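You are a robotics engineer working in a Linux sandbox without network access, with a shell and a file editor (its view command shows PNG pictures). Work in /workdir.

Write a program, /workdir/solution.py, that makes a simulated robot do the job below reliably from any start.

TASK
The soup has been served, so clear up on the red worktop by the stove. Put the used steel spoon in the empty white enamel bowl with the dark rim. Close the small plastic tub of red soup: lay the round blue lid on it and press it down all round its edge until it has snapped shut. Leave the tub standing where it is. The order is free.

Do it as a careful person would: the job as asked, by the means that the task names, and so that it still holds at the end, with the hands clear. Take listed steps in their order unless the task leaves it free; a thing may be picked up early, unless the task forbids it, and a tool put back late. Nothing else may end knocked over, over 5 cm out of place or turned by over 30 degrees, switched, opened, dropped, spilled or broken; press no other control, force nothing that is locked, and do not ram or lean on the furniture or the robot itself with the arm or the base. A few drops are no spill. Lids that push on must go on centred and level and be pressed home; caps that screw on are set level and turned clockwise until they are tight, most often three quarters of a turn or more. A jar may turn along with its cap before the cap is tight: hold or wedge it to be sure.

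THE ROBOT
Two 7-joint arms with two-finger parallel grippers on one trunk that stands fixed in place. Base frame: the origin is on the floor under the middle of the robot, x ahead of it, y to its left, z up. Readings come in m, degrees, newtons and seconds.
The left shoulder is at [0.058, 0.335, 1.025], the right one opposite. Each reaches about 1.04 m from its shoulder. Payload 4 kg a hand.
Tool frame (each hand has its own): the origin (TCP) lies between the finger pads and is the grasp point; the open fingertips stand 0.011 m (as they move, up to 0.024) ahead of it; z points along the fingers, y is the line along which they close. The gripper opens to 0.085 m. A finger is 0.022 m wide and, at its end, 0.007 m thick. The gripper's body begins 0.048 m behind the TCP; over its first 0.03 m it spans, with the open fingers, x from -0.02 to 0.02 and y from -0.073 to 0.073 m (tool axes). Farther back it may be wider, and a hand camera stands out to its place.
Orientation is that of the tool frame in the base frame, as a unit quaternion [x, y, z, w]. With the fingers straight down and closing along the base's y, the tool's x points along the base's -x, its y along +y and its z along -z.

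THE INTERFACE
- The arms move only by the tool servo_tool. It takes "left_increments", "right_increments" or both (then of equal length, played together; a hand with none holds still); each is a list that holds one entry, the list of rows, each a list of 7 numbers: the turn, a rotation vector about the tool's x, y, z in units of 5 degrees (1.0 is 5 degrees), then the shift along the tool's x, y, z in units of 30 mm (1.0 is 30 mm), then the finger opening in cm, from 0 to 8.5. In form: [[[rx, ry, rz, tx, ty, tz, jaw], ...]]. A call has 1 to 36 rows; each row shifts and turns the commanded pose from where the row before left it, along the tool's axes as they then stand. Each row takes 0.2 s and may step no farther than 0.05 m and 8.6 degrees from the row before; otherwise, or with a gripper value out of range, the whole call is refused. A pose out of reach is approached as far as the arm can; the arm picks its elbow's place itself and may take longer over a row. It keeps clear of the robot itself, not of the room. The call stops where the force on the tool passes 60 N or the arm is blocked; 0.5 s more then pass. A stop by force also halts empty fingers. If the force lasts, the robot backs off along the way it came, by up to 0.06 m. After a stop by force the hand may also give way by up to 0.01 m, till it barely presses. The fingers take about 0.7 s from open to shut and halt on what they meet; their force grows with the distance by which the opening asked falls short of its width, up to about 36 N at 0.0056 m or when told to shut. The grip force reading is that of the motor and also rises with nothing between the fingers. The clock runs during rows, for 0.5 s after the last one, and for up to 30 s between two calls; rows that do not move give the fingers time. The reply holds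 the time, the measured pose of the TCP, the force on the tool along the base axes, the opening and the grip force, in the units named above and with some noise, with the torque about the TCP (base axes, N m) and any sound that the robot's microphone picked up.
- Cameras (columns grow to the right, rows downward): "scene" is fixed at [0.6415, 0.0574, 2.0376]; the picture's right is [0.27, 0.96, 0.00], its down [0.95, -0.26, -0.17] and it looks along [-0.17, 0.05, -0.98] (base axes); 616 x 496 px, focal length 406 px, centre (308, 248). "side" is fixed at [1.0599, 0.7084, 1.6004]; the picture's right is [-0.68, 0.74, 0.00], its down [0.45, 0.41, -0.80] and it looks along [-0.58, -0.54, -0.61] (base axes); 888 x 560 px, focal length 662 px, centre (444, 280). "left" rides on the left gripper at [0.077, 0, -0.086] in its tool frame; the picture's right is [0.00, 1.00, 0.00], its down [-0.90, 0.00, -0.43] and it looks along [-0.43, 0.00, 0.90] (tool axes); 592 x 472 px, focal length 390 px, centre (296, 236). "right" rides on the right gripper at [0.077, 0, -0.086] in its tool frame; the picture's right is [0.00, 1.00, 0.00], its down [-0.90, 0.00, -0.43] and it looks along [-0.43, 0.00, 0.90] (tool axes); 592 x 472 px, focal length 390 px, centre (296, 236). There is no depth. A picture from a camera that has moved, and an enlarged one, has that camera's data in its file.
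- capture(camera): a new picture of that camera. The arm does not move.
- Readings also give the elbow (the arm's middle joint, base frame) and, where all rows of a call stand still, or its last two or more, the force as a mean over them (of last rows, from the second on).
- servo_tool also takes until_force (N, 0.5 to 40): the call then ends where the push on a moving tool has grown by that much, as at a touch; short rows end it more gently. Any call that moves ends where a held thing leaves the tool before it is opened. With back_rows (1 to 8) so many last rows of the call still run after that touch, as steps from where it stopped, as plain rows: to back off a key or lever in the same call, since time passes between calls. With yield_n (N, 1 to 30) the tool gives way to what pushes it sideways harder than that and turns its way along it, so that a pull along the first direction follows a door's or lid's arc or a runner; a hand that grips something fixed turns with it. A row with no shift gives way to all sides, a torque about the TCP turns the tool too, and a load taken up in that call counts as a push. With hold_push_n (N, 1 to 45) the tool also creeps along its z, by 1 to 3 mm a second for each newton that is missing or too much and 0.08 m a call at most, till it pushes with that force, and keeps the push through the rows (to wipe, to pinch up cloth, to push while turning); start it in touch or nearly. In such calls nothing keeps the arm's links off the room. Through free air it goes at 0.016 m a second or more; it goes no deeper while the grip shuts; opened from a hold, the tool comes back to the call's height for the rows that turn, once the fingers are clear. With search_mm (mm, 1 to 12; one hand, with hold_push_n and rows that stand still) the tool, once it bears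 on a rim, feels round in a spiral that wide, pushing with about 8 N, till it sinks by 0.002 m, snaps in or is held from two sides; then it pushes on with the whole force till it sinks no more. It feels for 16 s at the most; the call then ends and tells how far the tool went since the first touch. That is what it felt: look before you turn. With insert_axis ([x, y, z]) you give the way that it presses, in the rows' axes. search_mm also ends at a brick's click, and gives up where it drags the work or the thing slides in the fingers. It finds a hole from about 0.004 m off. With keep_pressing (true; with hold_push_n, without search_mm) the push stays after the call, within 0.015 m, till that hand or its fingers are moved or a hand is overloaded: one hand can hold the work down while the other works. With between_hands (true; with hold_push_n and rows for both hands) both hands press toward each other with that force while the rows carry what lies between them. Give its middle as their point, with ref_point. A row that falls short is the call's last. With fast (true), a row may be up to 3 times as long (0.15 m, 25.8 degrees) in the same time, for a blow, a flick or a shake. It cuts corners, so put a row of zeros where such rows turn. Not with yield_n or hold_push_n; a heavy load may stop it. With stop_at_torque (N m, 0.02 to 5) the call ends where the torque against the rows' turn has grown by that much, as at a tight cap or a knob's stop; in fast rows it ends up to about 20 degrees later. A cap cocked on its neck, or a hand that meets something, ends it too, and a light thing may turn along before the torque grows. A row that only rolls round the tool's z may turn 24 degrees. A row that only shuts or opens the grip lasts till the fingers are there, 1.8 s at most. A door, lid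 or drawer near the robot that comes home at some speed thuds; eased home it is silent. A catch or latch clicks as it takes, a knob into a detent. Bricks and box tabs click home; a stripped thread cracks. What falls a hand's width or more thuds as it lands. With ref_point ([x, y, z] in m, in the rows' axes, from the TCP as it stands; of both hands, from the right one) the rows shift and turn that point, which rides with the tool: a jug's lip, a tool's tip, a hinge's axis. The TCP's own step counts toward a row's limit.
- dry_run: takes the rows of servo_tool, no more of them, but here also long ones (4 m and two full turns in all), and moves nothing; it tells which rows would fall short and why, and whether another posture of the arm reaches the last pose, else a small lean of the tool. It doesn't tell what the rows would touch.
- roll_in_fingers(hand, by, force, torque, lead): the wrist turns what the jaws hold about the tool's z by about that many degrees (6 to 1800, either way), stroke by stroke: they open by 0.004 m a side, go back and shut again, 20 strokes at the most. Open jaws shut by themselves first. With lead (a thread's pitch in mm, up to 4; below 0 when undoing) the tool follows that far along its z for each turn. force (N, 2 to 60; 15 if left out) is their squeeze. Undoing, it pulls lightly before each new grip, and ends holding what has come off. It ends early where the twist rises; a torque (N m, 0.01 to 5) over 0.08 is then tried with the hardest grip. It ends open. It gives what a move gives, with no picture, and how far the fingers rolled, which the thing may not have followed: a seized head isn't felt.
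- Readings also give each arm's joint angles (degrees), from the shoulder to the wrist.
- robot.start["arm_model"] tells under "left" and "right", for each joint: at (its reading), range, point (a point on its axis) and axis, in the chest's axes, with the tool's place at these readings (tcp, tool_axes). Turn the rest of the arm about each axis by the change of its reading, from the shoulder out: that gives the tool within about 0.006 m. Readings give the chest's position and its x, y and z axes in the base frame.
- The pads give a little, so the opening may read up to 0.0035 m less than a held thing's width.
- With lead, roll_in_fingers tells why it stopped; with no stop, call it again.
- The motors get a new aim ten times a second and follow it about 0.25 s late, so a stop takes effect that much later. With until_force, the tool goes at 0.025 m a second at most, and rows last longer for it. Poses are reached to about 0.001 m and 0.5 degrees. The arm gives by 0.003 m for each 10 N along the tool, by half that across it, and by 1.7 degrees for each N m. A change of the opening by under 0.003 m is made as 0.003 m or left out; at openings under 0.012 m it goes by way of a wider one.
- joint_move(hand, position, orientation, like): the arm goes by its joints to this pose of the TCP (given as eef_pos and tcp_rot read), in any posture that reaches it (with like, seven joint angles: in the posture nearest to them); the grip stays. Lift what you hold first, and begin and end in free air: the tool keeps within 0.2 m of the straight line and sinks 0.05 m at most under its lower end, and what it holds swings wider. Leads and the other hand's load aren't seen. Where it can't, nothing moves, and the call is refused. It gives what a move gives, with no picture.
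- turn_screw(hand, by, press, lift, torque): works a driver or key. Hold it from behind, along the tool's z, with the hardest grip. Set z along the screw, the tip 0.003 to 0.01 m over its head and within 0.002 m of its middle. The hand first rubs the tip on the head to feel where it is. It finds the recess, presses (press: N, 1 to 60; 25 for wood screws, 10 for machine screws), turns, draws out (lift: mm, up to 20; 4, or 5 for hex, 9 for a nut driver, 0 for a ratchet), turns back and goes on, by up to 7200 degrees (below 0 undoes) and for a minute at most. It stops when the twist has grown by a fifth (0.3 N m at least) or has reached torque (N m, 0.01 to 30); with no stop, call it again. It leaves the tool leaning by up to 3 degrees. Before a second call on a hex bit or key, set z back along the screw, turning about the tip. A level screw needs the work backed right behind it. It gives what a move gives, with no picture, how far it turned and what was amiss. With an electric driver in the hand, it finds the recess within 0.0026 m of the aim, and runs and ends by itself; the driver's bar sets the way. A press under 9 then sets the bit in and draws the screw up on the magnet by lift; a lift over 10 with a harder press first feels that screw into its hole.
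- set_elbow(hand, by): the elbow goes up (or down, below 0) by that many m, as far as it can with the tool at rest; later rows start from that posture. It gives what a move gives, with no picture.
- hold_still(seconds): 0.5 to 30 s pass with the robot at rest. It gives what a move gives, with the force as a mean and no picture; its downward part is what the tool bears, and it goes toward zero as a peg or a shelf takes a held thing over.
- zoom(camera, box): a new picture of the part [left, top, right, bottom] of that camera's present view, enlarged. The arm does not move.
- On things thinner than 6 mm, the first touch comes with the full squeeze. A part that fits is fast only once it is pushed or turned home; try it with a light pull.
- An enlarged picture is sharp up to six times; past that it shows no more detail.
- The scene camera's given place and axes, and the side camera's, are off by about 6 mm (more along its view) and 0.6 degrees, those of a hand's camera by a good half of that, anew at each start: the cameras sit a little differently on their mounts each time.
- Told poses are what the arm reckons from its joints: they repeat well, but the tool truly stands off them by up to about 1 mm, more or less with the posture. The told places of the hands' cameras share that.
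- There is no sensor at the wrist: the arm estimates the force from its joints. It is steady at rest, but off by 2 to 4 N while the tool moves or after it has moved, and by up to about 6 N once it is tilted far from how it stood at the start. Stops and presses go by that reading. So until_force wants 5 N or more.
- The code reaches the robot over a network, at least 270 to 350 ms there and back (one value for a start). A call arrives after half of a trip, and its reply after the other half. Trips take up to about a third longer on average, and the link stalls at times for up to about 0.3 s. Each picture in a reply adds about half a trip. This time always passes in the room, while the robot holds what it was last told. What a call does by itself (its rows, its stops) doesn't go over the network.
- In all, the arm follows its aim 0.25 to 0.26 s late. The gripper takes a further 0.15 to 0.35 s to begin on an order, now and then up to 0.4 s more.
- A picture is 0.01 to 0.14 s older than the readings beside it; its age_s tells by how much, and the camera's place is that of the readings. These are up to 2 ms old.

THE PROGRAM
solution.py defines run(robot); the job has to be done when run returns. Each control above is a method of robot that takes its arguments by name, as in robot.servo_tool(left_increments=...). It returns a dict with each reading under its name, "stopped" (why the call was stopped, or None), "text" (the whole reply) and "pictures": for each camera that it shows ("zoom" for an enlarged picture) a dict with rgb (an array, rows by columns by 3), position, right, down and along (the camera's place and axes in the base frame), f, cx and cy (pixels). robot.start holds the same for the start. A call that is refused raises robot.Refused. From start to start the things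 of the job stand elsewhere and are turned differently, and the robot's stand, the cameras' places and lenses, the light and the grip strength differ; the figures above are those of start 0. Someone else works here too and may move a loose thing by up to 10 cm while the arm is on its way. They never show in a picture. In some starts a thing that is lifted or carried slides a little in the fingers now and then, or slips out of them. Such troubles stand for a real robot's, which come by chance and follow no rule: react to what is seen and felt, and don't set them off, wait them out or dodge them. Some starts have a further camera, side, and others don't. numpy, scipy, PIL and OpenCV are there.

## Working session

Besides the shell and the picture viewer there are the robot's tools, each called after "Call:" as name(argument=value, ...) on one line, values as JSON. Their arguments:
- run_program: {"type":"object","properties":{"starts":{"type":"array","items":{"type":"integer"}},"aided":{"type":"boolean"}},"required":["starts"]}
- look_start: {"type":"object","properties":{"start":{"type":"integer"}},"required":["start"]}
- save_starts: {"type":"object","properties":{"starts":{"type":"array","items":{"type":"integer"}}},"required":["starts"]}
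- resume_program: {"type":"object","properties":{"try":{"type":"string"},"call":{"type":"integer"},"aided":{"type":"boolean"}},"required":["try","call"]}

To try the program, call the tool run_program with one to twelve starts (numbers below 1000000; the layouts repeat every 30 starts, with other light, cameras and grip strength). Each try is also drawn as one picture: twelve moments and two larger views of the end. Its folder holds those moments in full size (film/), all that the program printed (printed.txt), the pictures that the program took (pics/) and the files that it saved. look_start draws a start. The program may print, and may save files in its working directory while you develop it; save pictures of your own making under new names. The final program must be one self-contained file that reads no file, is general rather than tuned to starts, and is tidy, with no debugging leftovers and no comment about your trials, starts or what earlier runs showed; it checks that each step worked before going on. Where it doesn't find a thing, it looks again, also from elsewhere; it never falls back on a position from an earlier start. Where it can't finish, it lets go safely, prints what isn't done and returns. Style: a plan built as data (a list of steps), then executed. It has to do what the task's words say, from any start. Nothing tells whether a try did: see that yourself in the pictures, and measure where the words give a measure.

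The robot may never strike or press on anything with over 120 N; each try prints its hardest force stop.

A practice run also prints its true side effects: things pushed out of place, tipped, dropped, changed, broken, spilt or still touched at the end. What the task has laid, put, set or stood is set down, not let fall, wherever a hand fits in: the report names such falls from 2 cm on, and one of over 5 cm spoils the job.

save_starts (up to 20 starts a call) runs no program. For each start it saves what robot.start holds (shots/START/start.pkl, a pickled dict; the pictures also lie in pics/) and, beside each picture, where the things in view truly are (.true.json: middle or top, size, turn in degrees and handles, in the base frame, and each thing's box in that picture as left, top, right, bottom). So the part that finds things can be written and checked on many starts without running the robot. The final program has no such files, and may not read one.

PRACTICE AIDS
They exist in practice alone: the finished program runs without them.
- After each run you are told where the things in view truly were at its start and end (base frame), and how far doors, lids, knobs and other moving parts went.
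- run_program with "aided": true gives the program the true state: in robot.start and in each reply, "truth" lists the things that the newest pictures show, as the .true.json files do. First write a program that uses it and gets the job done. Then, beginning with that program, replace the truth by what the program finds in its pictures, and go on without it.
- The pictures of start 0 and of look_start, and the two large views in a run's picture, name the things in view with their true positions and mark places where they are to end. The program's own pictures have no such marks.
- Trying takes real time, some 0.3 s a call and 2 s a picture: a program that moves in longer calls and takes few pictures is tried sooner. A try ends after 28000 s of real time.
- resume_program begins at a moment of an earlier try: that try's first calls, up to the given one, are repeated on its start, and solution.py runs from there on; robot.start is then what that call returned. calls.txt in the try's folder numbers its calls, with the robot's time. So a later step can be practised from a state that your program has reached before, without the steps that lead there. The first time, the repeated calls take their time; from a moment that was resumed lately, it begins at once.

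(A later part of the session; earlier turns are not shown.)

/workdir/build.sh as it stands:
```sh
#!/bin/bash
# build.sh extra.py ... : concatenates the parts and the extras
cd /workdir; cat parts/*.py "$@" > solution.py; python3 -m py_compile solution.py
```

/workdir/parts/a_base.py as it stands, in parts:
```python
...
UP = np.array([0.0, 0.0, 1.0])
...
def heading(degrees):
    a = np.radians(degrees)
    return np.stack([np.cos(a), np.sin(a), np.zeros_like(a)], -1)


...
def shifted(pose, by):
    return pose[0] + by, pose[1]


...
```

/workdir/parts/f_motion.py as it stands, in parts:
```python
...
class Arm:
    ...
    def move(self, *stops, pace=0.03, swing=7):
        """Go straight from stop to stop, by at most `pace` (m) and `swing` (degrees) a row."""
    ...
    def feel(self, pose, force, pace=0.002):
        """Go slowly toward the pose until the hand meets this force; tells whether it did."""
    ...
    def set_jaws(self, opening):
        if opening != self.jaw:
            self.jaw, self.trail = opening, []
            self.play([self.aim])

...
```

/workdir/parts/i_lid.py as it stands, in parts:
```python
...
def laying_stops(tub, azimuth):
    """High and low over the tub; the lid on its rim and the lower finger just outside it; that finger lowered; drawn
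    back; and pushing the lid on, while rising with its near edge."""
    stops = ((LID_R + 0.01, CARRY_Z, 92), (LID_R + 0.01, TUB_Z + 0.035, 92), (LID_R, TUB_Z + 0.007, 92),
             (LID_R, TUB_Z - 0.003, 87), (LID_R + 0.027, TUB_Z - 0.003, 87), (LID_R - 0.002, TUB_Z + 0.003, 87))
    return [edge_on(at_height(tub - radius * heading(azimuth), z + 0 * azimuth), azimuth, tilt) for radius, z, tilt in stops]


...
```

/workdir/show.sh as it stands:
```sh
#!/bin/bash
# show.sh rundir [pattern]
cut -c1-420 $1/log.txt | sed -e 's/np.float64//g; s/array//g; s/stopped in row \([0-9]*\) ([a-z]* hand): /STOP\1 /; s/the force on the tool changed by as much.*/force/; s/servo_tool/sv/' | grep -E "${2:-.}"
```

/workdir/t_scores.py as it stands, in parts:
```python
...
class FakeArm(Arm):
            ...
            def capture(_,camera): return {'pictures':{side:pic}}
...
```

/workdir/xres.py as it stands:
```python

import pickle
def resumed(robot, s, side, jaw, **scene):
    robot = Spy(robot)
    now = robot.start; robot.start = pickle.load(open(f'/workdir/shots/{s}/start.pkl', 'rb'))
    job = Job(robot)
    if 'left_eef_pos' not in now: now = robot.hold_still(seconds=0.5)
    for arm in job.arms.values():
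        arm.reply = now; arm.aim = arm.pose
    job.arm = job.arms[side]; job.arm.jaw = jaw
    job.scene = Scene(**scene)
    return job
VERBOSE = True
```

Call:
run_program(starts=[181,182,183,184,186,187,188,164,165,166,168,170])

```text
start 181: the program ran to its end; ended at 339 s after 146 calls; force stops 0; side effects: none; picture: runs/053_start181/film.png
truly, at the start (base frame, m): spoon middle [0.65, 0.146, 0.914], turned -128.0 degrees; enamel bowl middle [0.91, -0.04, 0.953], turned -46.0 degrees; soup tub middle [0.771, -0.2, 0.945], turned 133.0 degrees; soup tub lid middle [0.609, -0.071, 0.915], turned -135.0 degrees
truly, at the end (base frame, m): spoon middle [0.876, -0.041, 0.967], turned 0.0 degrees; enamel bowl middle [0.91, -0.04, 0.953], turned -46.0 degrees; soup tub middle [0.775, -0.198, 0.945], turned 133.0 degrees
truly, parts that move: front right burner knob turns from 0 (shut) to 170 (open) degrees: 0 at the start, 0 to 0 on the way, 0 at the end; stove-side top drawer slides from 0 (shut) to 410 (open) mm: 0 at the start, 0 to 0 on the way, 0 at the end; back right burner knob turns from 0 (shut) to 170 (open) degrees: 0 at the start, 0 to 0 on the way, 0 at the end; stove-side second drawer slides from 0 (shut) to 410 (open) mm: 0 at the start, 0 to 0 on the way, 0 at the end
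Now: put the spoon in the bowl.
Now: lay the lid on the tub.
Now: centre the lid.
Now: press the lid shut all round.
Done: put the spoon in the bowl.
Done: lay the lid on the tub.
Done: centre the lid.
Done: press the lid shut all round.

start 182: the program ran to its end; ended at 362 s after 145 calls; force stops 0; side effects: none; picture: runs/053_start182/film.png
truly, at the start (base frame, m): spoon middle [0.712, 0.077, 0.914], turned -105.0 degrees; enamel bowl middle [0.837, -0.116, 0.953], turned -14.0 degrees; soup tub middle [0.743, -0.327, 0.945], turned -113.0 degrees; soup tub lid middle [0.604, -0.137, 0.915], turned -135.0 degrees
truly, at the end (base frame, m): spoon middle [0.806, -0.116, 0.966], turned 0.0 degrees; enamel bowl middle [0.837, -0.116, 0.953], turned -14.0 degrees; soup tub middle [0.747, -0.323, 0.945], turned -114.0 degrees
truly, parts that move: stove-side top drawer slides from 0 (shut) to 410 (open) mm: 0 at the start, 0 to 0 on the way, 0 at the end; front right burner knob turns from 0 (shut) to 170 (open) degrees: 0 at the start, 0 to 0 on the way, 0 at the end; back right burner knob turns from 0 (shut) to 170 (open) degrees: 0 at the start, 0 to 0 on the way, 0 at the end; stove-side second drawer slides from 0 (shut) to 410 (open) mm: 0 at the start, 0 to 0 on the way, 0 at the end; hood light switch turns from -12 (shut) to 12 (open) degrees: -12 at the start, -12 to -12 on the way, -12 at the end
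Now: put the spoon in the bowl.
Now: lay the lid on the tub.
Now: centre the lid.
Now: press the lid shut all round.
Done: put the spoon in the bowl.
Done: lay the lid on the tub.
Done: centre the lid.
Done: press the lid shut all round.

start 183: the program ran to its end; ended at 407 s after 166 calls; force stops 0; side effects: none; picture: runs/053_start183/film.png
truly, at the start (base frame, m): spoon middle [0.603, 0.026, 0.914], turned 38.0 degrees; enamel bowl middle [0.841, -0.03, 0.953], turned 46.0 degrees; soup tub middle [0.757, -0.193, 0.945], turned 17.0 degrees; soup tub lid middle [0.636, -0.099, 0.915], turned -135.0 degrees
truly, at the end (base frame, m): spoon middle [0.811, -0.018, 0.967], turned -19.0 degrees; enamel bowl middle [0.841, -0.03, 0.953], turned 46.0 degrees; soup tub middle [0.759, -0.191, 0.945], turned 17.0 degrees
truly, parts that move: stove-side top drawer slides from 0 (shut) to 410 (open) mm: 0 at the start, 0 to 0 on the way, 0 at the end; stove-side second drawer slides from 0 (shut) to 410 (open) mm: 0 at the start, 0 to 0 on the way, 0 at the end; back right burner knob turns from 0 (shut) to 170 (open) degrees: 0 at the start, 0 to 0 on the way, 0 at the end; end wall cabinet door turns from 0 (shut) to 95 (open) degrees: 0 at the start, 0 to 0 on the way, 0 at the end
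Now: put the spoon in the bowl.
Now: lay the lid on the tub.
That did not work: the lid has slipped in the fingers.
Now: lay the lid on the tub.
Now: centre the lid.
Now: press the lid shut all round.
Done: put the spoon in the bowl.
Done: lay the lid on the tub.
Done: centre the lid.
Done: press the lid shut all round.

start 184: the program ran to its end; ended at 748 s after 329 calls; force stops 0; side effects: soup tub lid on the floor; picture: runs/053_start184/film.png
truly, at the start (base frame, m): spoon middle [0.667, 0.145, 0.914], turned -80.0 degrees; enamel bowl middle [0.809, 0.016, 0.953], turned -45.0 degrees; soup tub middle [0.638, -0.147, 0.945], turned 50.0 degrees; soup tub lid middle [0.549, -0.011, 0.915], turned -135.0 degrees
truly, at the end (base frame, m): spoon middle [0.783, 0.017, 0.965], turned 2.0 degrees; enamel bowl middle [0.81, 0.016, 0.953], turned -46.0 degrees; soup tub middle [0.638, -0.147, 0.945], turned 50.0 degrees; shaker cap middle [0.793, -0.262, 1.04], turned -135.0 degrees
truly, parts that move: front right burner knob turns from 0 (shut) to 170 (open) degrees: 0 at the start, 0 to 0 on the way, 0 at the end; stove-side top drawer slides from 0 (shut) to 410 (open) mm: 0 at the start, 0 to 0 on the way, 0 at the end; back right burner knob turns from 0 (shut) to 170 (open) degrees: 0 at the start, 0 to 0 on the way, 0 at the end; stove-side second drawer slides from 0 (shut) to 410 (open) mm: 0 at the start, 0 to 0 on the way, 0 at the end; hood light switch turns from -12 (shut) to 12 (open) degrees: -12 at the start, -12 to -12 on the way, -12 at the end
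Now: put the spoon in the bowl.
That did not work: the spoon is no longer where it was.
Now: put the spoon in the bowl.
Now: lay the lid on the tub.
That did not work: the lid has slipped in the fingers.
Now: lay the lid on the tub.
That did not work: the lid has slipped in the fingers.
Now: lay the lid on the tub.
Now: lay the lid on the tub.
That did not work: the lid or the tub is not to be seen.
Now: lay the lid on the tub.
That did not work: the lid or the tub is not to be seen.
Now: lay the lid on the tub.
That did not work: the lid or the tub is not to be seen.
Now: lay the lid on the tub.
That did not work: the lid or the tub is not to be seen.
Now: lay the lid on the tub.
That did not work: the lid or the tub is not to be seen.
Now: lay the lid on the tub.
That did not work: the lid or the tub is not to be seen.
Now: lay the lid on the tub.
That did not work: the lid or the tub is not to be seen.
Now: lay the lid on the tub.
That did not work: the lid or the tub is not to be seen.
Now: lay the lid on the tub.
That did not work: the lid or the tub is not to be seen.
Now: lay the lid on the tub.
That did not work: the lid or the tub is not to be seen.
Now: lay the lid on the tub.
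That did not work: the lid or the tub is not to be seen.
Now: lay the lid on the tub.
That did not work: the lid or the tub is not to be seen.
Now: lay the lid on the tub.
That did not work: the lid or the tub is not to be seen.
Now: lay the lid on the tub.
That did not work: the lid or the tub is not to be seen.
Now: lay the lid on the tub.
That did not work: the lid or the tub is not to be seen.
Now: lay the lid on the tub.
That did not work: the lid or the tub is not to be seen.
Now: lay the lid on the tub.
That did not work: the lid or the tub is not to be seen.
Done: put the spoon in the bowl.
NOT DONE: lay the lid on the tub.
NOT DONE: centre the lid.
NOT DONE: press the lid shut all round.

start 186: the program ran to its end; ended at 315 s after 142 calls; force stops 0; side effects: none; picture: runs/053_start186/film.png
truly, at the start (base frame, m): spoon middle [0.754, 0.158, 0.914], turned -4.0 degrees; enamel bowl middle [0.915, -0.039, 0.953], turned 42.0 degrees; soup tub middle [0.791, -0.187, 0.945], turned 9.0 degrees; soup tub lid middle [0.662, -0.054, 0.915], turned -135.0 degrees
truly, at the end (base frame, m): spoon middle [0.883, -0.038, 0.967], turned 0.0 degrees; enamel bowl middle [0.915, -0.039, 0.953], turned 42.0 degrees; soup tub middle [0.792, -0.186, 0.945], turned 8.0 degrees
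truly, parts that move: front right burner knob turns from 0 (shut) to 170 (open) degrees: 0 at the start, 0 to 0 on the way, 0 at the end; stove-side top drawer slides from 0 (shut) to 410 (open) mm: 0 at the start, 0 to 0 on the way, 0 at the end; back right burner knob turns from 0 (shut) to 170 (open) degrees: 0 at the start, 0 to 0 on the way, 0 at the end; stove-side second drawer slides from 0 (shut) to 410 (open) mm: 0 at the start, 0 to 0 on the way, 0 at the end
Now: put the spoon in the bowl.
That did not work: the spoon is no longer where it was.
Now: put the spoon in the bowl.
Now: lay the lid on the tub.
Now: press the lid shut all round.
Done: put the spoon in the bowl.
Done: lay the lid on the tub.
Done: centre the lid.
Done: press the lid shut all round.

start 187: the program ran to its end; ended at 322 s after 143 calls; force stops 0; side effects: none; picture: runs/053_start187/film.png
truly, at the start (base frame, m): spoon middle [0.685, 0.094, 0.914], turned 57.0 degrees; enamel bowl middle [0.9, -0.06, 0.953], turned 46.0 degrees; soup tub middle [0.745, -0.235, 0.945], turned -77.0 degrees; soup tub lid middle [0.628, -0.091, 0.915], turned -135.0 degrees
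truly, at the end (base frame, m): spoon middle [0.868, -0.06, 0.966], turned -1.0 degrees; enamel bowl middle [0.9, -0.06, 0.953], turned 46.0 degrees; soup tub middle [0.746, -0.235, 0.945], turned -77.0 degrees
truly, parts that move: stove-side top drawer slides from 0 (shut) to 410 (open) mm: 0 at the start, 0 to 0 on the way, 0 at the end; front right burner knob turns from 0 (shut) to 170 (open) degrees: 0 at the start, 0 to 0 on the way, 0 at the end; back right burner knob turns from 0 (shut) to 170 (open) degrees: 0 at the start, 0 to 0 on the way, 0 at the end; stove-side second drawer slides from 0 (shut) to 410 (open) mm: 0 at the start, 0 to 0 on the way, 0 at the end; end wall cabinet door turns from 0 (shut) to 95 (open) degrees: 0 at the start, 0 to 0 on the way, 0 at the end
Now: put the spoon in the bowl.
That did not work: the spoon is no longer where it was.
Now: put the spoon in the bowl.
Now: lay the lid on the tub.
Now: press the lid shut all round.
Done: put the spoon in the bowl.
Done: lay the lid on the tub.
Done: centre the lid.
Done: press the lid shut all round.

start 188: the program ran to its end; ended at 290 s after 131 calls; force stops 0; side effects: none; picture: runs/053_start188/film.png
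truly, at the start (base frame, m): spoon middle [0.751, 0.12, 0.914], turned 24.0 degrees; enamel bowl middle [0.878, -0.008, 0.953], turned -135.0 degrees; soup tub middle [0.793, -0.171, 0.945], turned 26.0 degrees; soup tub lid middle [0.605, -0.068, 0.915], turned -135.0 degrees
truly, at the end (base frame, m): spoon middle [0.847, -0.007, 0.966], turned -1.0 degrees; enamel bowl middle [0.878, -0.008, 0.953], turned -135.0 degrees; soup tub middle [0.794, -0.17, 0.945], turned 26.0 degrees
truly, parts that move: front right burner knob turns from 0 (shut) to 170 (open) degrees: 0 at the start, 0 to 0 on the way, 0 at the end; stove-side top drawer slides from 0 (shut) to 410 (open) mm: 0 at the start, 0 to 0 on the way, 0 at the end; back right burner knob turns from 0 (shut) to 170 (open) degrees: 0 at the start, 0 to 0 on the way, 0 at the end; stove-side second drawer slides from 0 (shut) to 410 (open) mm: 0 at the start, 0 to 0 on the way, 0 at the end
Now: put the spoon in the bowl.
Now: lay the lid on the tub.
Now: press the lid shut all round.
Done: put the spoon in the bowl.
Done: lay the lid on the tub.
Done: centre the lid.
Done: press the lid shut all round.

start 164: the program ran to its end; ended at 296 s after 130 calls; force stops 0; side effects: none; picture: runs/053_start164/film.png
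truly, at the start (base frame, m): spoon middle [0.74, 0.1, 0.914], turned -121.0 degrees; enamel bowl middle [0.846, -0.051, 0.953], turned 135.0 degrees; soup tub middle [0.685, -0.165, 0.945], turned -15.0 degrees; soup tub lid middle [0.559, -0.078, 0.915], turned -135.0 degrees
truly, at the end (base frame, m): spoon middle [0.817, -0.052, 0.965], turned 0.0 degrees; enamel bowl middle [0.846, -0.051, 0.953], turned 135.0 degrees; soup tub middle [0.686, -0.165, 0.945], turned -15.0 degrees; soup tub lid middle [0.686, -0.165, 0.978], turned -139.0 degrees
truly, parts that move: stove-side top drawer slides from 0 (shut) to 410 (open) mm: 0 at the start, 0 to 0 on the way, 0 at the end; front right burner knob turns from 0 (shut) to 170 (open) degrees: 0 at the start, 0 to 0 on the way, 0 at the end; back right burner knob turns from 0 (shut) to 170 (open) degrees: 0 at the start, 0 to 0 on the way, 0 at the end; stove-side second drawer slides from 0 (shut) to 410 (open) mm: 0 at the start, 0 to 0 on the way, 0 at the end
Now: put the spoon in the bowl.
Now: lay the lid on the tub.
Now: press the lid shut all round.
Done: put the spoon in the bowl.
Done: lay the lid on the tub.
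Done: centre the lid.
Done: press the lid shut all round.

start 165: the program ran to its end; ended at 323 s after 146 calls; force stops 0; side effects: none; picture: runs/053_start165/film.png
truly, at the start (base frame, m): spoon middle [0.797, 0.083, 0.914], turned -30.0 degrees; enamel bowl middle [0.943, -0.087, 0.953], turned 59.0 degrees; soup tub middle [0.805, -0.24, 0.945], turned -85.0 degrees; soup tub lid middle [0.66, -0.123, 0.915], turned -135.0 degrees
truly, at the end (base frame, m): spoon middle [0.912, -0.077, 0.967], turned -20.0 degrees; enamel bowl middle [0.943, -0.087, 0.953], turned 59.0 degrees; soup tub middle [0.806, -0.24, 0.945], turned -85.0 degrees
truly, parts that move: front right burner knob turns from 0 (shut) to 170 (open) degrees: 0 at the start, 0 to 0 on the way, 0 at the end; stove-side top drawer slides from 0 (shut) to 410 (open) mm: 0 at the start, 0 to 0 on the way, 0 at the end; back right burner knob turns from 0 (shut) to 170 (open) degrees: 0 at the start, 0 to 0 on the way, 0 at the end; stove-side second drawer slides from 0 (shut) to 410 (open) mm: 0 at the start, 0 to 0 on the way, 0 at the end
Now: put the spoon in the bowl.
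That did not work: the spoon is no longer where it was.
Now: put the spoon in the bowl.
Now: lay the lid on the tub.
Now: press the lid shut all round.
Done: put the spoon in the bowl.
Done: lay the lid on the tub.
Done: centre the lid.
Done: press the lid shut all round.

start 166: the program ran to its end; ended at 327 s after 144 calls; force stops 0; side effects: none; picture: runs/053_start166/film.png
truly, at the start (base frame, m): spoon middle [0.737, 0.086, 0.914], turned 18.0 degrees; enamel bowl middle [0.838, -0.039, 0.953], turned -135.0 degrees; soup tub middle [0.764, -0.18, 0.945], turned -40.0 degrees; soup tub lid middle [0.566, -0.099, 0.915], turned -135.0 degrees
truly, at the end (base frame, m): spoon middle [0.809, -0.027, 0.966], turned -20.0 degrees; enamel bowl middle [0.838, -0.039, 0.953], turned -135.0 degrees; soup tub middle [0.765, -0.18, 0.945], turned -40.0 degrees
truly, parts that move: front right burner knob turns from 0 (shut) to 170 (open) degrees: 0 at the start, 0 to 0 on the way, 0 at the end; stove-side top drawer slides from 0 (shut) to 410 (open) mm: 0 at the start, 0 to 0 on the way, 0 at the end; back right burner knob turns from 0 (shut) to 170 (open) degrees: 0 at the start, 0 to 0 on the way, 0 at the end; stove-side second drawer slides from 0 (shut) to 410 (open) mm: 0 at the start, 0 to 0 on the way, 0 at the end; end wall cabinet door turns from 0 (shut) to 95 (open) degrees: 0 at the start, 0 to 0 on the way, 0 at the end
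Now: put the spoon in the bowl.
That did not work: the spoon is no longer where it was.
Now: put the spoon in the bowl.
Now: lay the lid on the tub.
Now: press the lid shut all round.
Done: put the spoon in the bowl.
Done: lay the lid on the tub.
Done: centre the lid.
Done: press the lid shut all round.

start 168: the program ran to its end; ended at 333 s after 146 calls; force stops 0; side effects: none; picture: runs/053_start168/film.png
truly, at the start (base frame, m): spoon middle [0.648, 0.072, 0.914], turned -147.0 degrees; enamel bowl middle [0.799, 0.009, 0.953], turned 26.0 degrees; soup tub middle [0.653, -0.159, 0.945], turned -151.0 degrees; soup tub lid middle [0.524, -0.042, 0.915], turned -135.0 degrees
truly, at the end (base frame, m): spoon middle [0.773, 0.02, 0.965], turned -19.0 degrees; enamel bowl middle [0.799, 0.009, 0.953], turned 26.0 degrees; soup tub middle [0.649, -0.153, 0.945], turned -151.0 degrees; soup tub lid middle [0.649, -0.153, 0.978], turned -150.0 degrees
truly, parts that move: stove-side top drawer slides from 0 (shut) to 410 (open) mm: 0 at the start, 0 to 0 on the way, 0 at the end; front right burner knob turns from 0 (shut) to 170 (open) degrees: 0 at the start, 0 to 0 on the way, 0 at the end; back right burner knob turns from 0 (shut) to 170 (open) degrees: 0 at the start, 0 to 0 on the way, 0 at the end; stove-side second drawer slides from 0 (shut) to 410 (open) mm: 0 at the start, 0 to 0 on the way, 0 at the end; end wall cabinet door turns from 0 (shut) to 95 (open) degrees: 0 at the start, 0 to 0 on the way, 0 at the end
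Now: put the spoon in the bowl.
Now: lay the lid on the tub.
Now: centre the lid.
Now: press the lid shut all round.
Done: put the spoon in the bowl.
Done: lay the lid on the tub.
Done: centre the lid.
Done: press the lid shut all round.

start 170: the program ran to its end; ended at 329 s after 144 calls; force stops 0; side effects: none; picture: runs/053_start170/film.png
truly, at the start (base frame, m): spoon middle [0.658, 0.108, 0.914], turned -172.0 degrees; enamel bowl middle [0.846, 0.046, 0.953], turned -134.0 degrees; soup tub middle [0.682, -0.133, 0.945], turned -103.0 degrees; soup tub lid middle [0.527, -0.039, 0.915], turned -135.0 degrees
truly, at the end (base frame, m): spoon middle [0.815, 0.047, 0.966], turned 0.0 degrees; enamel bowl middle [0.846, 0.046, 0.953], turned -134.0 degrees; soup tub middle [0.682, -0.132, 0.945], turned -102.0 degrees; soup tub lid middle [0.682, -0.132, 0.978], turned -138.0 degrees
truly, parts that move: front right burner knob turns from 0 (shut) to 170 (open) degrees: 0 at the start, 0 to 0 on the way, 0 at the end; stove-side top drawer slides from 0 (shut) to 410 (open) mm: 0 at the start, 0 to 0 on the way, 0 at the end; back right burner knob turns from 0 (shut) to 170 (open) degrees: 0 at the start, 0 to 0 on the way, 0 at the end; stove-side second drawer slides from 0 (shut) to 410 (open) mm: 0 at the start, 0 to 0 on the way, 0 at the end
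Now: put the spoon in the bowl.
That did not work: the spoon is no longer where it was.
Now: put the spoon in the bowl.
Now: lay the lid on the tub.
Now: press the lid shut all round.
Done: put the spoon in the bowl.
Done: lay the lid on the tub.
Done: centre the lid.
Done: press the lid shut all round.
```

```bash
cd /workdir; ./show.sh runs/053_start184 | awk '/Now: lay/{n++} n>=1 && n<4' | grep -v 'fit_round\|in hand\|fit_worktop\|fit_spoon\|find_bowl\|find_handle\|^ *\[' | cut -c1-190 | head -130
```

```text
Now: lay the lid on the tub.
  #59 joint_move l t=142 [0.2997, 0.4794, 1.2005] F [-0.8, -0.6, 0.8] gap 0.0851 G 0.1 [-46 -15   2  94 -14  87  47]
  #60 sv r t=144 [0.2999, -0.4801, 1.2003] F [0.4, -0.2, -0.7] gap 0.0452 G 0.0 [ 13 -22  34  95   5  85  21]
  #61 joint_move r t=148 [0.4726, -0.1723, 1.2833] F [0.8, -0.7, 0.8] gap 0.0452 G 0.1 [29  0  2 69 10 83  9]
  #62 joint_move r t=150 [0.5457, 0.0302, 1.1593] F [1.4, 0.2, 0.9] gap 0.0452 G 0.0 [ 22  29 -29  54  17  80  -9]
  #63 sv r t=152 [0.5984, 0.0287, 1.0364] F [0.1, -0.3, 0.5] gap 0.0452 G 0.0 [ 19  36 -27  65  18  62  -8]
  #64 capture right 
  #65 sv r t=154 [0.5994, 0.0267, 0.9619] F [-0.2, -1.0, 1.1] gap 0.0452 G 0.0 [ 19  38 -25  74  20  51 -10]
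  #66 capture right 
  #67 sv r t=157 [0.5992, 0.0257, 0.9365] F [-0.9, -1.4, 1.7] gap 0.0452 G 0.1 [ 19  40 -24  77  20  47 -10]
  #68 sv r t=161 [0.5423, -0.0158, 0.9369] F [1.5, -1.2, 0.0] gap 0.0452 G 0.1 [ 15  32 -27  92  21  40 -12]
  #69 sv r t=162 [0.5498, -0.011, 0.9364] F [0.4, -1.6, -0.3] gap 0.0452 G 0.1 [ 15  33 -26  91  21  41 -12]
  #70 sv r t=165 [0.5431, -0.0161, 1.0367] F [-0.5, 1.0, 0.0] gap 0.0452 G 0.0 [ 13  26 -30  81  16  56  -8]
  #71 capture right 
  #72 sv r t=167 [0.5345, -0.0216, 1.065] F [0.4, 0.0, -1.0] gap 0.0452 G 0.0 [ 12  24 -30  80  14  60  -7]
  #73 sv r t=169 [0.5138, -0.0012, 1.1592] F [0.7, -0.8, -1.1] gap 0.0452 G 0.1 [ 17  22 -30  64  14  76  -8]
    plan_lid -> (64.782, 54.782, [0.0355 0.0352 0.    ], ([ 0.4457 -0.1595  1.16  ], [[-0.9047 -0.      0.4261]
  #74 joint_move r t=173 [0.31, -0.0744, 1.0806] F [0.9, 0.5, -1.7] gap 0.0452 G 0.1 [  3  13 -10 102 -39  84 -59]
  #75 joint_move r t=177 [0.446, -0.1595, 1.1601] F [2.3, 0.0, -0.4] gap 0.0452 G 0.0 [  -9   16   18  134  -92   95 -121]
  #76 sv r t=179 [0.4459, -0.1596, 1.1602] F [2.3, -0.4, -0.2] gap 0.0353 G 0.1 [  -8   16   18  134  -92   94 -121]
  #77 sv r t=181 [0.446, -0.1599, 1.0001] F [2.5, -0.6, -0.6] gap 0.0353 G 0.2 [-14  47  13 139 -92 100 -85]
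  #78 capture right 
  #79 sv r t=183 [0.4563, -0.1408, 0.9147] F [1.6, -0.8, 0.6] gap 0.0353 G 0.0 [-14  63   6 135 -96  98 -73]
  #80 sv r t=184 [0.4563, -0.1406, 0.9145] F [1.7, -0.8, 0.5] gap 0.0353 G 0.1 [-14  63   6 135 -96  98 -73]
  #81 sv r t=187 [0.4723, -0.1088, 0.9146] F [1.3, -2.0, -0.6] gap 0.0353 G 0.1 [ -10   63    3  134 -103   96  -75]
  #82 sv r t=188 [0.4722, -0.1088, 0.9162] F [1.8, -1.9, 1.8] gap 0.0096 G 40.9 [ -10   63    2  133 -103   97  -75]
  #83 sv r t=190 [0.4714, -0.1087, 0.9347] F [1.3, -0.5, -1.2] gap 0.0096 G 6.6 [ -10   59    3  135 -103   95  -77]
  #84 sv r t=192 [0.4894, -0.0924, 0.9537] F [2.1, 0.4, -0.4] gap 0.0096 G 40.8 [  -8   55    1  133 -107   93  -82]
  #85 sv r t=194 [0.5071, -0.0742, 0.9893] F [1.7, 0.1, -0.9] gap 0.0096 G 40.1 [  -5   48   -1  131 -110   89  -90]
  #86 sv r t=196 [0.5073, -0.0736, 1.059] F [2.3, -0.6, -0.7] gap 0.0096 G 40.7 [  -5   36    0  131 -110   85 -102]
  #87 capture right 
That did not work: the lid has slipped in the fingers.
  #88 sv r t=200 [0.4719, -0.1092, 0.9349] F [3.3, 1.3, 1.4] gap 0.0096 G 41.0 [ -10   60    3  135 -103   96  -77]
  #89 sv r t=204 [0.4715, -0.1087, 0.9174] F [2.0, -0.5, 1.2] gap 0.0096 G 40.5 [ -10   63    3  134 -103   97  -74] STOP10 force
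  #90 sv r t=205 [0.4716, -0.1088, 0.9169] F [2.1, 0.0, -0.3] gap 0.0297 G 0.2 [ -10   63    3  134 -103   96  -75]
  #91 sv r t=207 [0.4589, -0.1363, 0.9175] F [1.9, 1.0, -1.5] gap 0.0297 G 0.1 [-14  63   5 135 -97  97 -73]
  #92 sv r t=209 [0.4586, -0.1357, 1.1595] F [2.3, -0.4, -1.3] gap 0.0297 G 0.1 [ -13   16    6  133  -96   88 -121]
  #93 joint_move r t=218 [0.3001, -0.4798, 1.2001] F [1.1, -0.6, -0.5] gap 0.0297 G 0.2 [ 13 -22  34  95   5  85  22]
  #94 joint_move l t=221 [0.5184, 0.1761, 1.295] F [0.7, -2.1, 1.0] gap 0.0851 G 0.1 [  4   0   4  77 -31  72  46]
  #95 capture left 
    fit_tilted_lid -> ([ 0.4943 -0.0486  0.9207], [-0.0291 -0.0327  0.999 ], 1.000)
    fit_tilted_lid -> ([ 0.4921 -0.0331  0.9568], [-0.0719 -0.1876  0.9796], 0.640)
    find_lid -> ([ 0.4946 -0.0485  0.92  ], [0. 0. 1.])
    find_tub -> [ 0.6359 -0.145   0.98  ]
Now: lay the lid on the tub.
    plan_lid -> (65.051, 60.051, [0.0353 0.0354 0.    ], ([ 0.4452 -0.1547  1.16  ], [[-0.9067 -0.      0.4218]
  #96 joint_move l t=226 [0.2997, 0.4799, 1.1998] F [0.3, -0.7, 1.0] gap 0.0851 G 0.1 [-46 -15   1  94 -14  87  47]
  #97 joint_move r t=234 [0.4454, -0.1544, 1.1598] F [1.8, 0.3, 0.3] gap 0.0297 G 0.1 [  -8   16   18  134  -92   94 -121]
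  #98 sv r t=236 [0.4453, -0.1543, 1.1598] F [1.8, 0.3, 0.2] gap 0.0356 G 0.1 [  -8   16   18  134  -92   94 -121]
  #99 sv r t=238 [0.4455, -0.1549, 0.9998] F [1.5, -1.1, 0.8] gap 0.0356 G 0.2 [-12  48  14 139 -92 101 -84]
  #100 capture right 
  #101 sv r t=240 [0.4561, -0.1391, 0.9146] F [2.5, 0.4, 0.1] gap 0.0356 G 0.1 [-13  64   7 134 -96  99 -73]
  #102 sv r t=241 [0.4561, -0.1391, 0.9149] F [2.4, 0.2, 0.1] gap 0.0356 G 0.1 [-13  63   7 135 -96  99 -73]
  #103 sv r t=244 [0.4712, -0.1078, 0.9144] F [3.1, -0.1, -1.0] gap 0.0356 G 0.1 [  -9   63    4  133 -103   97  -75]
  #104 sv r t=246 [0.4712, -0.1073, 0.9161] F [2.6, 0.5, 1.0] gap 0.0096 G 41.3 [  -9   63    4  133 -103   98  -75]
  #105 sv r t=247 [0.4708, -0.1075, 0.9348] F [3.0, 0.3, -1.3] gap 0.0096 G 40.4 [  -9   59    4  135 -103   96  -77]
  #106 sv r t=248 [0.489, -0.0899, 0.9551] F [2.1, -0.7, -1.6] gap 0.0096 G 31.3 [  -6   55    2  133 -107   94  -83]
  #107 sv r t=250 [0.5062, -0.0716, 0.99] F [2.2, -0.2, -1.9] gap 0.0092 G 40.7 [  -4   48    1  131 -111   91  -90]
  #108 sv r t=252 [0.5063, -0.0719, 1.0595] F [3.0, -0.5, -1.9] gap 0.0089 G 41.1 [  -4   36    0  131 -110   86 -102]
  #109 capture right 
That did not work: the lid has slipped in the fingers.
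  #110 sv r t=256 [0.4713, -0.1072, 0.935] F [3.8, 1.0, 1.9] gap 0.0096 G 40.7 [  -9   60    4  135 -103   97  -77]
  #111 sv r t=259 [0.4711, -0.1078, 0.916] F [2.1, -2.0, 4.5] gap 0.0096 G 40.6 [  -9   63    3  133 -102   98  -75]
  #112 sv r t=261 [0.4712, -0.1078, 0.9161] F [2.5, -1.2, 0.3] gap 0.0297 G 0.1 [  -9   64    3  133 -102   98  -74]
  #113 sv r t=263 [0.4592, -0.1353, 0.9145] F [2.7, 0.3, 0.6] gap 0.0297 G 0.1 [-13  63   6 134 -97  98 -74]
  #114 sv r t=265 [0.4586, -0.1346, 1.1587] F [1.9, -1.0, -0.9] gap 0.0297 G 0.0 [ -12   16    7  132  -96   88 -122]
  #115 joint_move r t=274 [0.2998, -0.48, 1.2002] F [0.4, 0.0, -0.7] gap 0.0297 G 0.0 [ 13 -22  34  95   5  85  21]
  #116 joint_move l t=277 [0.5172, 0.1796, 1.2946] F [0.8, -2.1, 0.8] gap 0.0851 G 0.0 [  5   0   6  77 -31  72  47]
  #117 capture left 
    fit_tilted_lid -> ([ 0.4972 -0.044   0.9216], [-0.041  -0.0375  0.9985], 1.000)
    fit_tilted_lid -> ([ 0.4978 -0.0365  0.9407], [-0.0453 -0.1393  0.9892], 0.633)
    find_lid -> ([ 0.4976 -0.0443  0.92  ], [0. 0. 1.])
    find_tub -> [ 0.6361 -0.145   0.98  ]
Now: lay the lid on the tub.
    plan_lid -> (64.990, 54.990, [0.0354 0.0353 0.    ], ([ 0.4481 -0.1504  1.16  ], [[-0.9062 -0.      0.4228]
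  #118 joint_move l t=282 [0.2999, 0.4802, 1.1997] F [-0.8, -1.3, 1.2] gap 0.0851 G 0.1 [-46 -15   1  94 -14  87  47]
  #119 joint_move r t=290 [0.4484, -0.1503, 1.1597] F [2.5, 0.1, -0.9] gap 0.0297 G 0.1 [  -8   16   17  134  -93   93 -121]
  #120 sv r t=292 [0.4484, -0.1503, 1.1597] F [2.5, 0.2, -0.9] gap 0.0356 G 0.1 [  -8   16   17  134  -93   93 -121]
  #121 sv r t=294 [0.4484, -0.1508, 0.9993] F [2.7, -1.0, -0.1] gap 0.0356 G 0.0 [-12  48  14 139 -93 100 -84]
  #122 capture right 
  #123 sv r t=296 [0.4595, -0.1338, 0.9143] F [2.3, -0.4, 0.0] gap 0.0356 G 0.0 [-13  64   6 134 -98  98 -73]
  #124 sv r t=297 [0.4592, -0.1355, 0.9154] F [2.4, -0.1, -0.5] gap 0.0356 G 0.2 [-13  63   6 134 -97  98 -73]
  #125 sv r t=300 [0.4741, -0.1031, 0.915] F [3.0, -2.2, 0.1] gap 0.0356 G 0.1 [  -9   63    3  133 -104   96  -75]
  #126 sv r t=302 [0.4743, -0.1034, 0.9163] F [2.9, -2.1, 2.0] gap 0.0096 G 40.8 [  -9   63    3  133 -104   97  -75]
  #127 sv r t=303 [0.4741, -0.1023, 0.9337] F [2.9, -1.2, -1.3] gap 0.0096 G 40.9 [  -9   59    3  134 -104   96  -77]
  #128 sv r t=304 [0.4923, -0.0852, 0.9553] F [2.1, -0.6, -1.1] gap 0.0096 G 40.6 [  -6   55    1  133 -108   93  -83]
  #129 sv r t=306 [0.5093, -0.0667, 0.9891] F [1.8, -0.8, -1.3] gap 0.0096 G 40.6 [  -3   48    0  131 -112   90  -90]
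  #130 sv r t=308 [0.5092, -0.0667, 1.0601] F [2.9, -0.4, 0.0] gap 0.0096 G 41.3 [  -4   36   -1  131 -111   85 -102]
  #131 capture right 
    lid_in_hand -> [ 0.536  -0.0075  1.0625]
  #132 sv r t=313 [0.5835, -0.2189, 1.0594] F [2.2, 0.6, -0.5] gap 0.0096 G 40.5 [ -18   40    6  121 -104   92 -109]
  #133 capture right 
    lid_in_hand -> [ 0.61   -0.176   1.0648]
  #134 sv r t=315 [0.5834, -0.2193, 1.0138] F [2.0, -0.6, 1.0] gap 0.0096 G 41.4 [ -19   47    6  121 -104   93 -102]
  #135 capture right 
    lid_in_hand -> [ 0.61   -0.1763  1.0187]
  #136 sv r t=318 [0.5935, -0.2157, 1.0058] F [1.5, 0.0, 0.2] gap 0.0096 G 41.4 [ -18   49    5  119 -105   93 -102]
  #137 sv r t=319 [0.5936, -0.2173, 1.0071] F [1.3, 0.4, -0.1] gap 0.0096 G 40.9 [ -18   49    5  119 -105   93 -103]
  #138 sv r t=322 [0.5932, -0.2169, 0.9867] F [2.5, 0.0, 3.3] gap 0.0092 G 41.0 [ -18   52    6  119 -105   94 -100]
  #139 sv r t=323 [0.5932, -0.2171, 0.9866] F [2.5, -0.8, 1.4] gap 0.0139 G 0.1 [ -18   52    6  119 -105   94 -100]
  #140 sv r t=325 [0.5931, -0.2162, 0.979] F [2.2, -0.4, 1.5] gap 0.0149 G 1.6 [ -16   49    7  120 -104   90 -103]
  #141 sv r t=326 [0.5931, -0.2171, 0.9778] F [1.9, 0.0, 1.4] gap 0.0264 G 0.0 [ -16   49    8  120 -104   90 -103]
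  #142 sv r t=328 [0.578, -0.2391, 0.9782] F [2.2, 1.0, 0.6] gap 0.0264 G 0.0 [ -19   49    9  120 -101   92 -102]
  #143 sv r t=330 [0.5781, -0.2389, 0.9781] F [2.1, 1.0, 0.6] gap 0.0106 G 40.8 [ -19   49    9  120 -101   92 -102]
  #144 sv r t=335 [0.5939, -0.2159, 0.9849] F [1.5, -0.1, 0.7] gap 0.0106 G 40.7 [ -16   48    7  120 -104   89 -104]
  #145 sv r t=336 [0.577, -0.2407, 0.987] F [3.1, 0.5, 0.4] gap 0.0106 G 41.0 [ -20   48    8  121 -100   91 -103]
  #146 sv r t=339 [0.5764, -0.2405, 1.1608] F [1.5, -0.5, -0.9] gap 0.0106 G 40.6 [ -18   23   10  115  -96   86 -132]
  #147 joint_move REFUSED it found no way there; nothing moved
  #148 joint_move r t=346 [0.4022, -0.2411, 1.1465] F [1.4, -0.2, -1.4] gap 0.0099 G 40.6 [ -9   0  15 105 -45  85 -56]
  #149 joint_move r t=351 [0.2998, -0.481, 1.1998] F [-0.1, 0.7, -0.1] gap 0.0099 G 40.7 [ 13 -22  34  95   5  85  22]
  #150 joint_move l t=355 [0.517, 0.1795, 1.2949] F [0.5, -1.8, 0.7] gap 0.0851 G 0.0 [  3   0   3  77 -31  72  47]
  #151 capture left 
    find_lid -> (None, None)
    find_tub -> [ 0.6357 -0.1453  0.98  ]
  #152 joint_move l t=358 [0.6666, 0.1285, 1.1853] F [-0.8, -2.6, 1.6] gap 0.0851 G 0.0 [ 19  18  22  80 -51  53  65]
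  #153 capture left 
    find_lid -> (None, None)
  #154 joint_move l t=361 [0.4643, 0.2324, 1.1848] F [-0.1, -1.0, 1.1] gap 0.0851 G 0.1 [  4  -8  12 102 -36  62  65]
  #155 capture left 
    find_lid -> (None, None)
  #156 joint_move l t=365 [0.2999, 0.4798, 1.2006] F [0.0, -0.7, 1.1] gap 0.0851 G 0.0 [-46 -15   2  94 -14  87  47]
  #157 joint_move r t=369 [0.4312, -0.1247, 1.218] F [1.8, 0.4, 0.6] gap 0.0099 G 40.7 [ -8 -22 -24 114 -26  33  21]
  #158 sv r t=371 [0.4314, -0.1248, 1.2182] F [1.8, 0.4, 0.7] gap 0.0851 G 0.1 [ -8 -22 -24 114 -26  34  21] heard: thud, thud, thud
  #159 capture right 
    find_lid -> (None, None)
```

View /workdir/runs/053_start184/film.png

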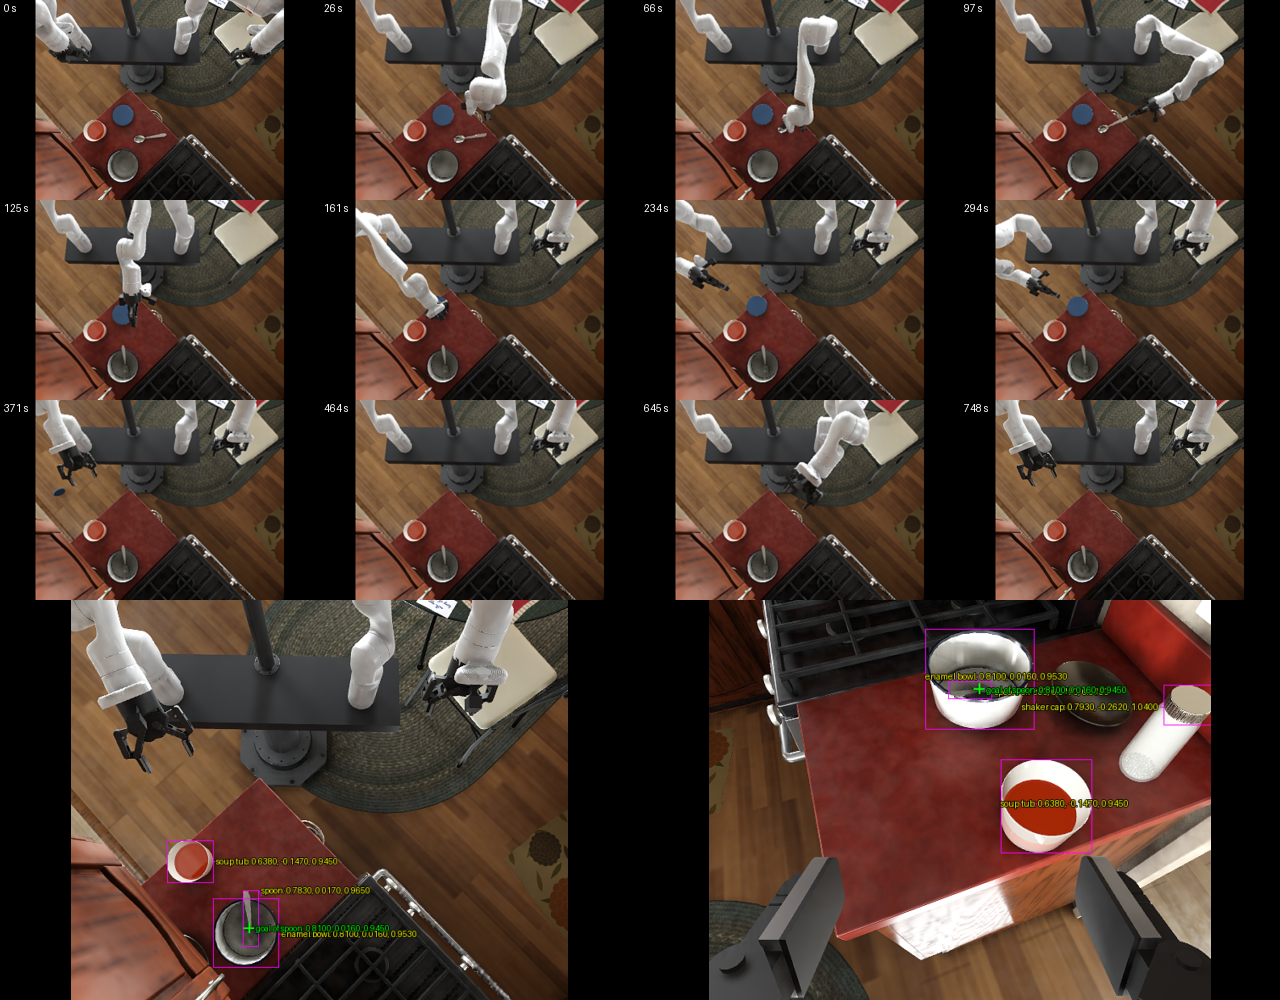

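```bash
cd /workdir; sed -n 128,146p runs/053_start184/calls.txt | cut -c1-200; ./show.sh runs/053_start184 | sed -n '/#131 /,/#139 /p' | grep -v 'in hand' | cut -c1-200; cat x9.py | head -40
```

```text
128 304.5 s servo_tool
129 306.1 s servo_tool
130 308.1 s servo_tool
131 308.4 s capture
132 312.8 s servo_tool
133 313.1 s capture
134 314.9 s servo_tool
135 315.2 s capture
136 317.7 s servo_tool
137 318.7 s servo_tool
138 321.5 s servo_tool
139 322.9 s servo_tool
140 324.8 s servo_tool
141 326.2 s servo_tool
142 328.4 s servo_tool
143 330.0 s servo_tool
144 334.8 s servo_tool
145 336.4 s servo_tool
146 338.6 s servo_tool
  #131 capture right 
    lid_in_hand -> [ 0.536  -0.0075  1.0625]
  #132 sv r t=313 [0.5835, -0.2189, 1.0594] F [2.2, 0.6, -0.5] gap 0.0096 G 40.5 [ -18   40    6  121 -104   92 -109]
  #133 capture right 
    lid_in_hand -> [ 0.61   -0.176   1.0648]
    fit_round -> ([ 0.6416 -0.1452  0.98  ], 0.802)
  #134 sv r t=315 [0.5834, -0.2193, 1.0138] F [2.0, -0.6, 1.0] gap 0.0096 G 41.4 [ -19   47    6  121 -104   93 -102]
  #135 capture right 
    lid_in_hand -> [ 0.61   -0.1763  1.0187]
    fit_round -> ([ 0.6381 -0.1474  0.98  ], 0.670)
  #136 sv r t=318 [0.5935, -0.2157, 1.0058] F [1.5, 0.0, 0.2] gap 0.0096 G 41.4 [ -18   49    5  119 -105   93 -102]
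  #137 sv r t=319 [0.5936, -0.2173, 1.0071] F [1.3, 0.4, -0.1] gap 0.0096 G 40.9 [ -18   49    5  119 -105   93 -103]
  #138 sv r t=322 [0.5932, -0.2169, 0.9867] F [2.5, 0.0, 3.3] gap 0.0092 G 41.0 [ -18   52    6  119 -105   94 -100]
  #139 sv r t=323 [0.5932, -0.2171, 0.9866] F [2.5, -0.8, 1.4] gap 0.0139 G 0.1 [ -18   52    6  119 -105   94 -100]

def run(robot):
    job = resumed(robot, 129, 'right', SPOON_GAP, spoon=Spoon(np.array([0.6875, 0.0905, 0.91]), 20.0), top=Worktop(np.array([0.4639, -0.0533, 0.91]), -45.0)); robot = job.robot
    arm, left, spoon = job.arm, job.arms['left'], job.scene.spoon
    left.jaw = OPEN
    axes = tool_axes(-65, 65, 180)
    cam = np.array([0.6, 0.3, 0.965])
    pose = cam - axes @ [0.077, 0, -0.086], axes
    print(job.scene.top.local(pose[0]))
    axes = tool_axes(-55, 75, 90)
    pose = np.array([0.54, 0.2, 0.935]), axes
    stops = pick([(pose[0] + [-0.05, 0.05, 0.2], axes), pose], None)
    room = job.scene.room()
    _, posture = left.plan(room, stops, 0.03, np.zeros(1))
    left.swing(pick(stops, 0)[0], posture, room); left.move(pose); left.set_jaws(OPEN)
    def shot():
        v = View(robot.capture(camera='left')['pictures']['left'])
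        p = v.pixels(spoon.point(np.array([-0.09, 0.09]))); c = p.mean(0); h = np.abs(p[0] - p[1]).max() / 2 + 15
        robot.r.zoom(camera='left', box=[int(max(c[0] - h * 0.6, 0)), int(max(c[1] - h, 0)), int(min(c[0] + h * 0.6, 591)), int(min(c[1] + h, 471))])
    shot()
    grasp = fingertip_pose(spoon.point(-0.062), tool_axes(spoon.azimuth, 22, 180))
    touch_down(arm, grasp, 0.004); arm.set_jaws(0.0)
    shot()
    arm.move(shifted(grasp, 0.012 * UP), pace=0.004)
    shot()
```

```bash
cd /workdir; cat > x10.py <<'E'

def run(robot):
    job = resumed(robot, 4, 'right', 0.0); robot = job.robot; arm = job.arm
    azimuth = 54.99; tub = np.array([0.6381, -0.1474, 0.98]); across = heading(azimuth + 90)
    stops = laying_stops(tub - across * ((np.array([0.61, -0.1763, 0]) - [0.5834, -0.2193, 0]) @ across), azimuth)[2:]
    above = shifted(stops[0], 0.02 * UP)
    arm.aim = shifted(above, above[0] - [0.5935, -0.2157, 1.0058])
    down, lowered, back, pushed = (shifted(stop, arm.aim[0] - above[0]) for stop in stops)
    def shot():
        robot.capture(camera='right'); robot.r.zoom(camera='right', box=[130, 60, 430, 400])
    shot()
    arm.feel(down, 6); shot()
    arm.set_jaws(0.014); shot()
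    arm.move(lowered, pace=0.002, swing=1); shot()
    arm.set_jaws(0.026); shot()
    arm.move(back, pace=0.004); shot()
    arm.set_jaws(0.0); shot()
E
ls shots | head -80 | tr '\n' ' '; ./build.sh xdev.py xres.py x10.py
```

```text
0 1 10 11 12 129 13 14 15 16 17 18 19 2 20 21 22 23 24 25 26 27 28 29 3 30 31 32 33 34 35 36 37 38 39 4 5 6 7 8 9 
```

Call:
resume_program(try="053_start184", call=137, aided=true)

```text
start 184: the program ran to its end; ended at 338 s after 20 calls; force stops 0; side effects: soup tub lid is still touched; picture: runs/054_start184/film.png
truly, at the start (base frame, m): spoon middle [0.667, 0.145, 0.914], turned -80.0 degrees; enamel bowl middle [0.809, 0.016, 0.953], turned -45.0 degrees; soup tub middle [0.638, -0.147, 0.945], turned 50.0 degrees; soup tub lid middle [0.549, -0.011, 0.915], turned -135.0 degrees
truly, at the end (base frame, m): spoon middle [0.783, 0.017, 0.965], turned 2.0 degrees; enamel bowl middle [0.81, 0.016, 0.953], turned -46.0 degrees; soup tub middle [0.638, -0.147, 0.945], turned 50.0 degrees; soup tub lid middle [0.621, -0.173, 0.986], turned -141.0 degrees; sugar shaker middle [0.793, -0.262, 0.977], turned -135.0 degrees; shaker cap middle [0.793, -0.262, 1.04], turned -135.0 degrees; spoon rest middle [0.899, -0.156, 0.922], turned -135.0 degrees; stove-side top drawer middle [0.69, 0.021, 0.768], slid to 0.0 (shut 0.0, open 0.41)
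truly, parts that move: front right burner knob turns from 0 (shut) to 170 (open) degrees: 0 at the start, 0 to 0 on the way, 0 at the end; stove-side top drawer slides from 0 (shut) to 410 (open) mm: 0 at the start, 0 to 0 on the way, 0 at the end; back right burner knob turns from 0 (shut) to 170 (open) degrees: 0 at the start, 0 to 0 on the way, 0 at the end; stove-side second drawer slides from 0 (shut) to 410 (open) mm: 0 at the start, 0 to 0 on the way, 0 at the end; hood light switch turns from -12 (shut) to 12 (open) degrees: -12 at the start, -12 to -12 on the way, -12 at the end
  #1 capture right spoon [0.783, 0.017, 0.965] y2.0 t37 [0.905, 1.024]; bowl [0.81, 0.016, 0.953] y-46.0 t0 [0.91, 0.995]; tub [0.638, -0.147, 0.945] y50.0 t0 [0.91, 0.98]; lid [0.622, -0.174, 1.004] y-142.0 t2 [0.995, 1.012]
  #2 servo_tool r t=323 [0.5932, -0.2166, 0.9875] F [2.4, 0.4, 2.7] gap 0.0092 G 40.7 [ -18   52    6  119 -105   94 -100]
  #3 capture right spoon [0.783, 0.017, 0.965] y2.0 t37 [0.905, 1.024]; bowl [0.81, 0.016, 0.953] y-46.0 t0 [0.91, 0.995]; tub [0.638, -0.147, 0.945] y50.0 t0 [0.91, 0.98]; lid [0.622, -0.173, 0.986] y-142.0 t1 [0.98, 0.991]
  #4 servo_tool r t=326 [0.5932, -0.2168, 0.9862] F [2.0, 0.4, 0.6] gap 0.0139 G 0.1 [ -18   52    6  119 -105   94 -100]
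  #5 capture right spoon [0.783, 0.017, 0.965] y2.0 t37 [0.905, 1.024]; bowl [0.81, 0.016, 0.953] y-46.0 t0 [0.91, 0.995]; tub [0.638, -0.147, 0.945] y50.0 t0 [0.91, 0.98]; lid [0.622, -0.173, 0.985] y-142.0 t2 [0.978, 0.992]
  #6 servo_tool r t=329 [0.5937, -0.2169, 0.9787] F [1.6, 0.3, 1.7] gap 0.0149 G 1.6 [ -16   49    7  119 -104   90 -103]
  #7 capture right spoon [0.783, 0.017, 0.965] y2.0 t37 [0.905, 1.024]; bowl [0.81, 0.016, 0.953] y-46.0 t0 [0.91, 0.995]; tub [0.638, -0.147, 0.945] y50.0 t0 [0.91, 0.98]; lid [0.621, -0.174, 0.982] y-142.0 t7 [0.968, 0.996]
  #8 servo_tool r t=331 [0.5938, -0.2169, 0.9786] F [1.7, 0.6, 0.9] gap 0.0264 G 0.1 [ -16   49    7  119 -104   90 -103]
  #9 capture right spoon [0.783, 0.017, 0.965] y2.0 t37 [0.905, 1.024]; bowl [0.81, 0.016, 0.953] y-46.0 t0 [0.91, 0.995]; tub [0.638, -0.147, 0.945] y50.0 t0 [0.91, 0.98]; lid [0.621, -0.174, 0.982] y-142.0 t9 [0.965, 0.998]
  #10 servo_tool r t=334 [0.5778, -0.2394, 0.9786] F [2.3, 0.9, 0.6] gap 0.0264 G 0.1 [ -19   49    9  120 -100   92 -102]
  #11 capture right spoon [0.783, 0.017, 0.965] y2.0 t37 [0.905, 1.024]; bowl [0.81, 0.016, 0.953] y-46.0 t0 [0.91, 0.995]; tub [0.638, -0.147, 0.945] y50.0 t0 [0.91, 0.98]; lid [0.621, -0.174, 0.982] y-142.0 t9 [0.965, 0.998]
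  #12 servo_tool r t=337 [0.5779, -0.2392, 0.9785] F [2.3, 1.1, 0.7] gap 0.0099 G 41.1 [ -19   49    9  120 -100   92 -102]
  #13 capture right spoon [0.783, 0.017, 0.965] y2.0 t37 [0.905, 1.024]; bowl [0.81, 0.016, 0.953] y-46.0 t0 [0.91, 0.995]; tub [0.638, -0.147, 0.945] y50.0 t0 [0.91, 0.98]; lid [0.621, -0.173, 0.986] y-141.0 t10 [0.97, 1.002]
```

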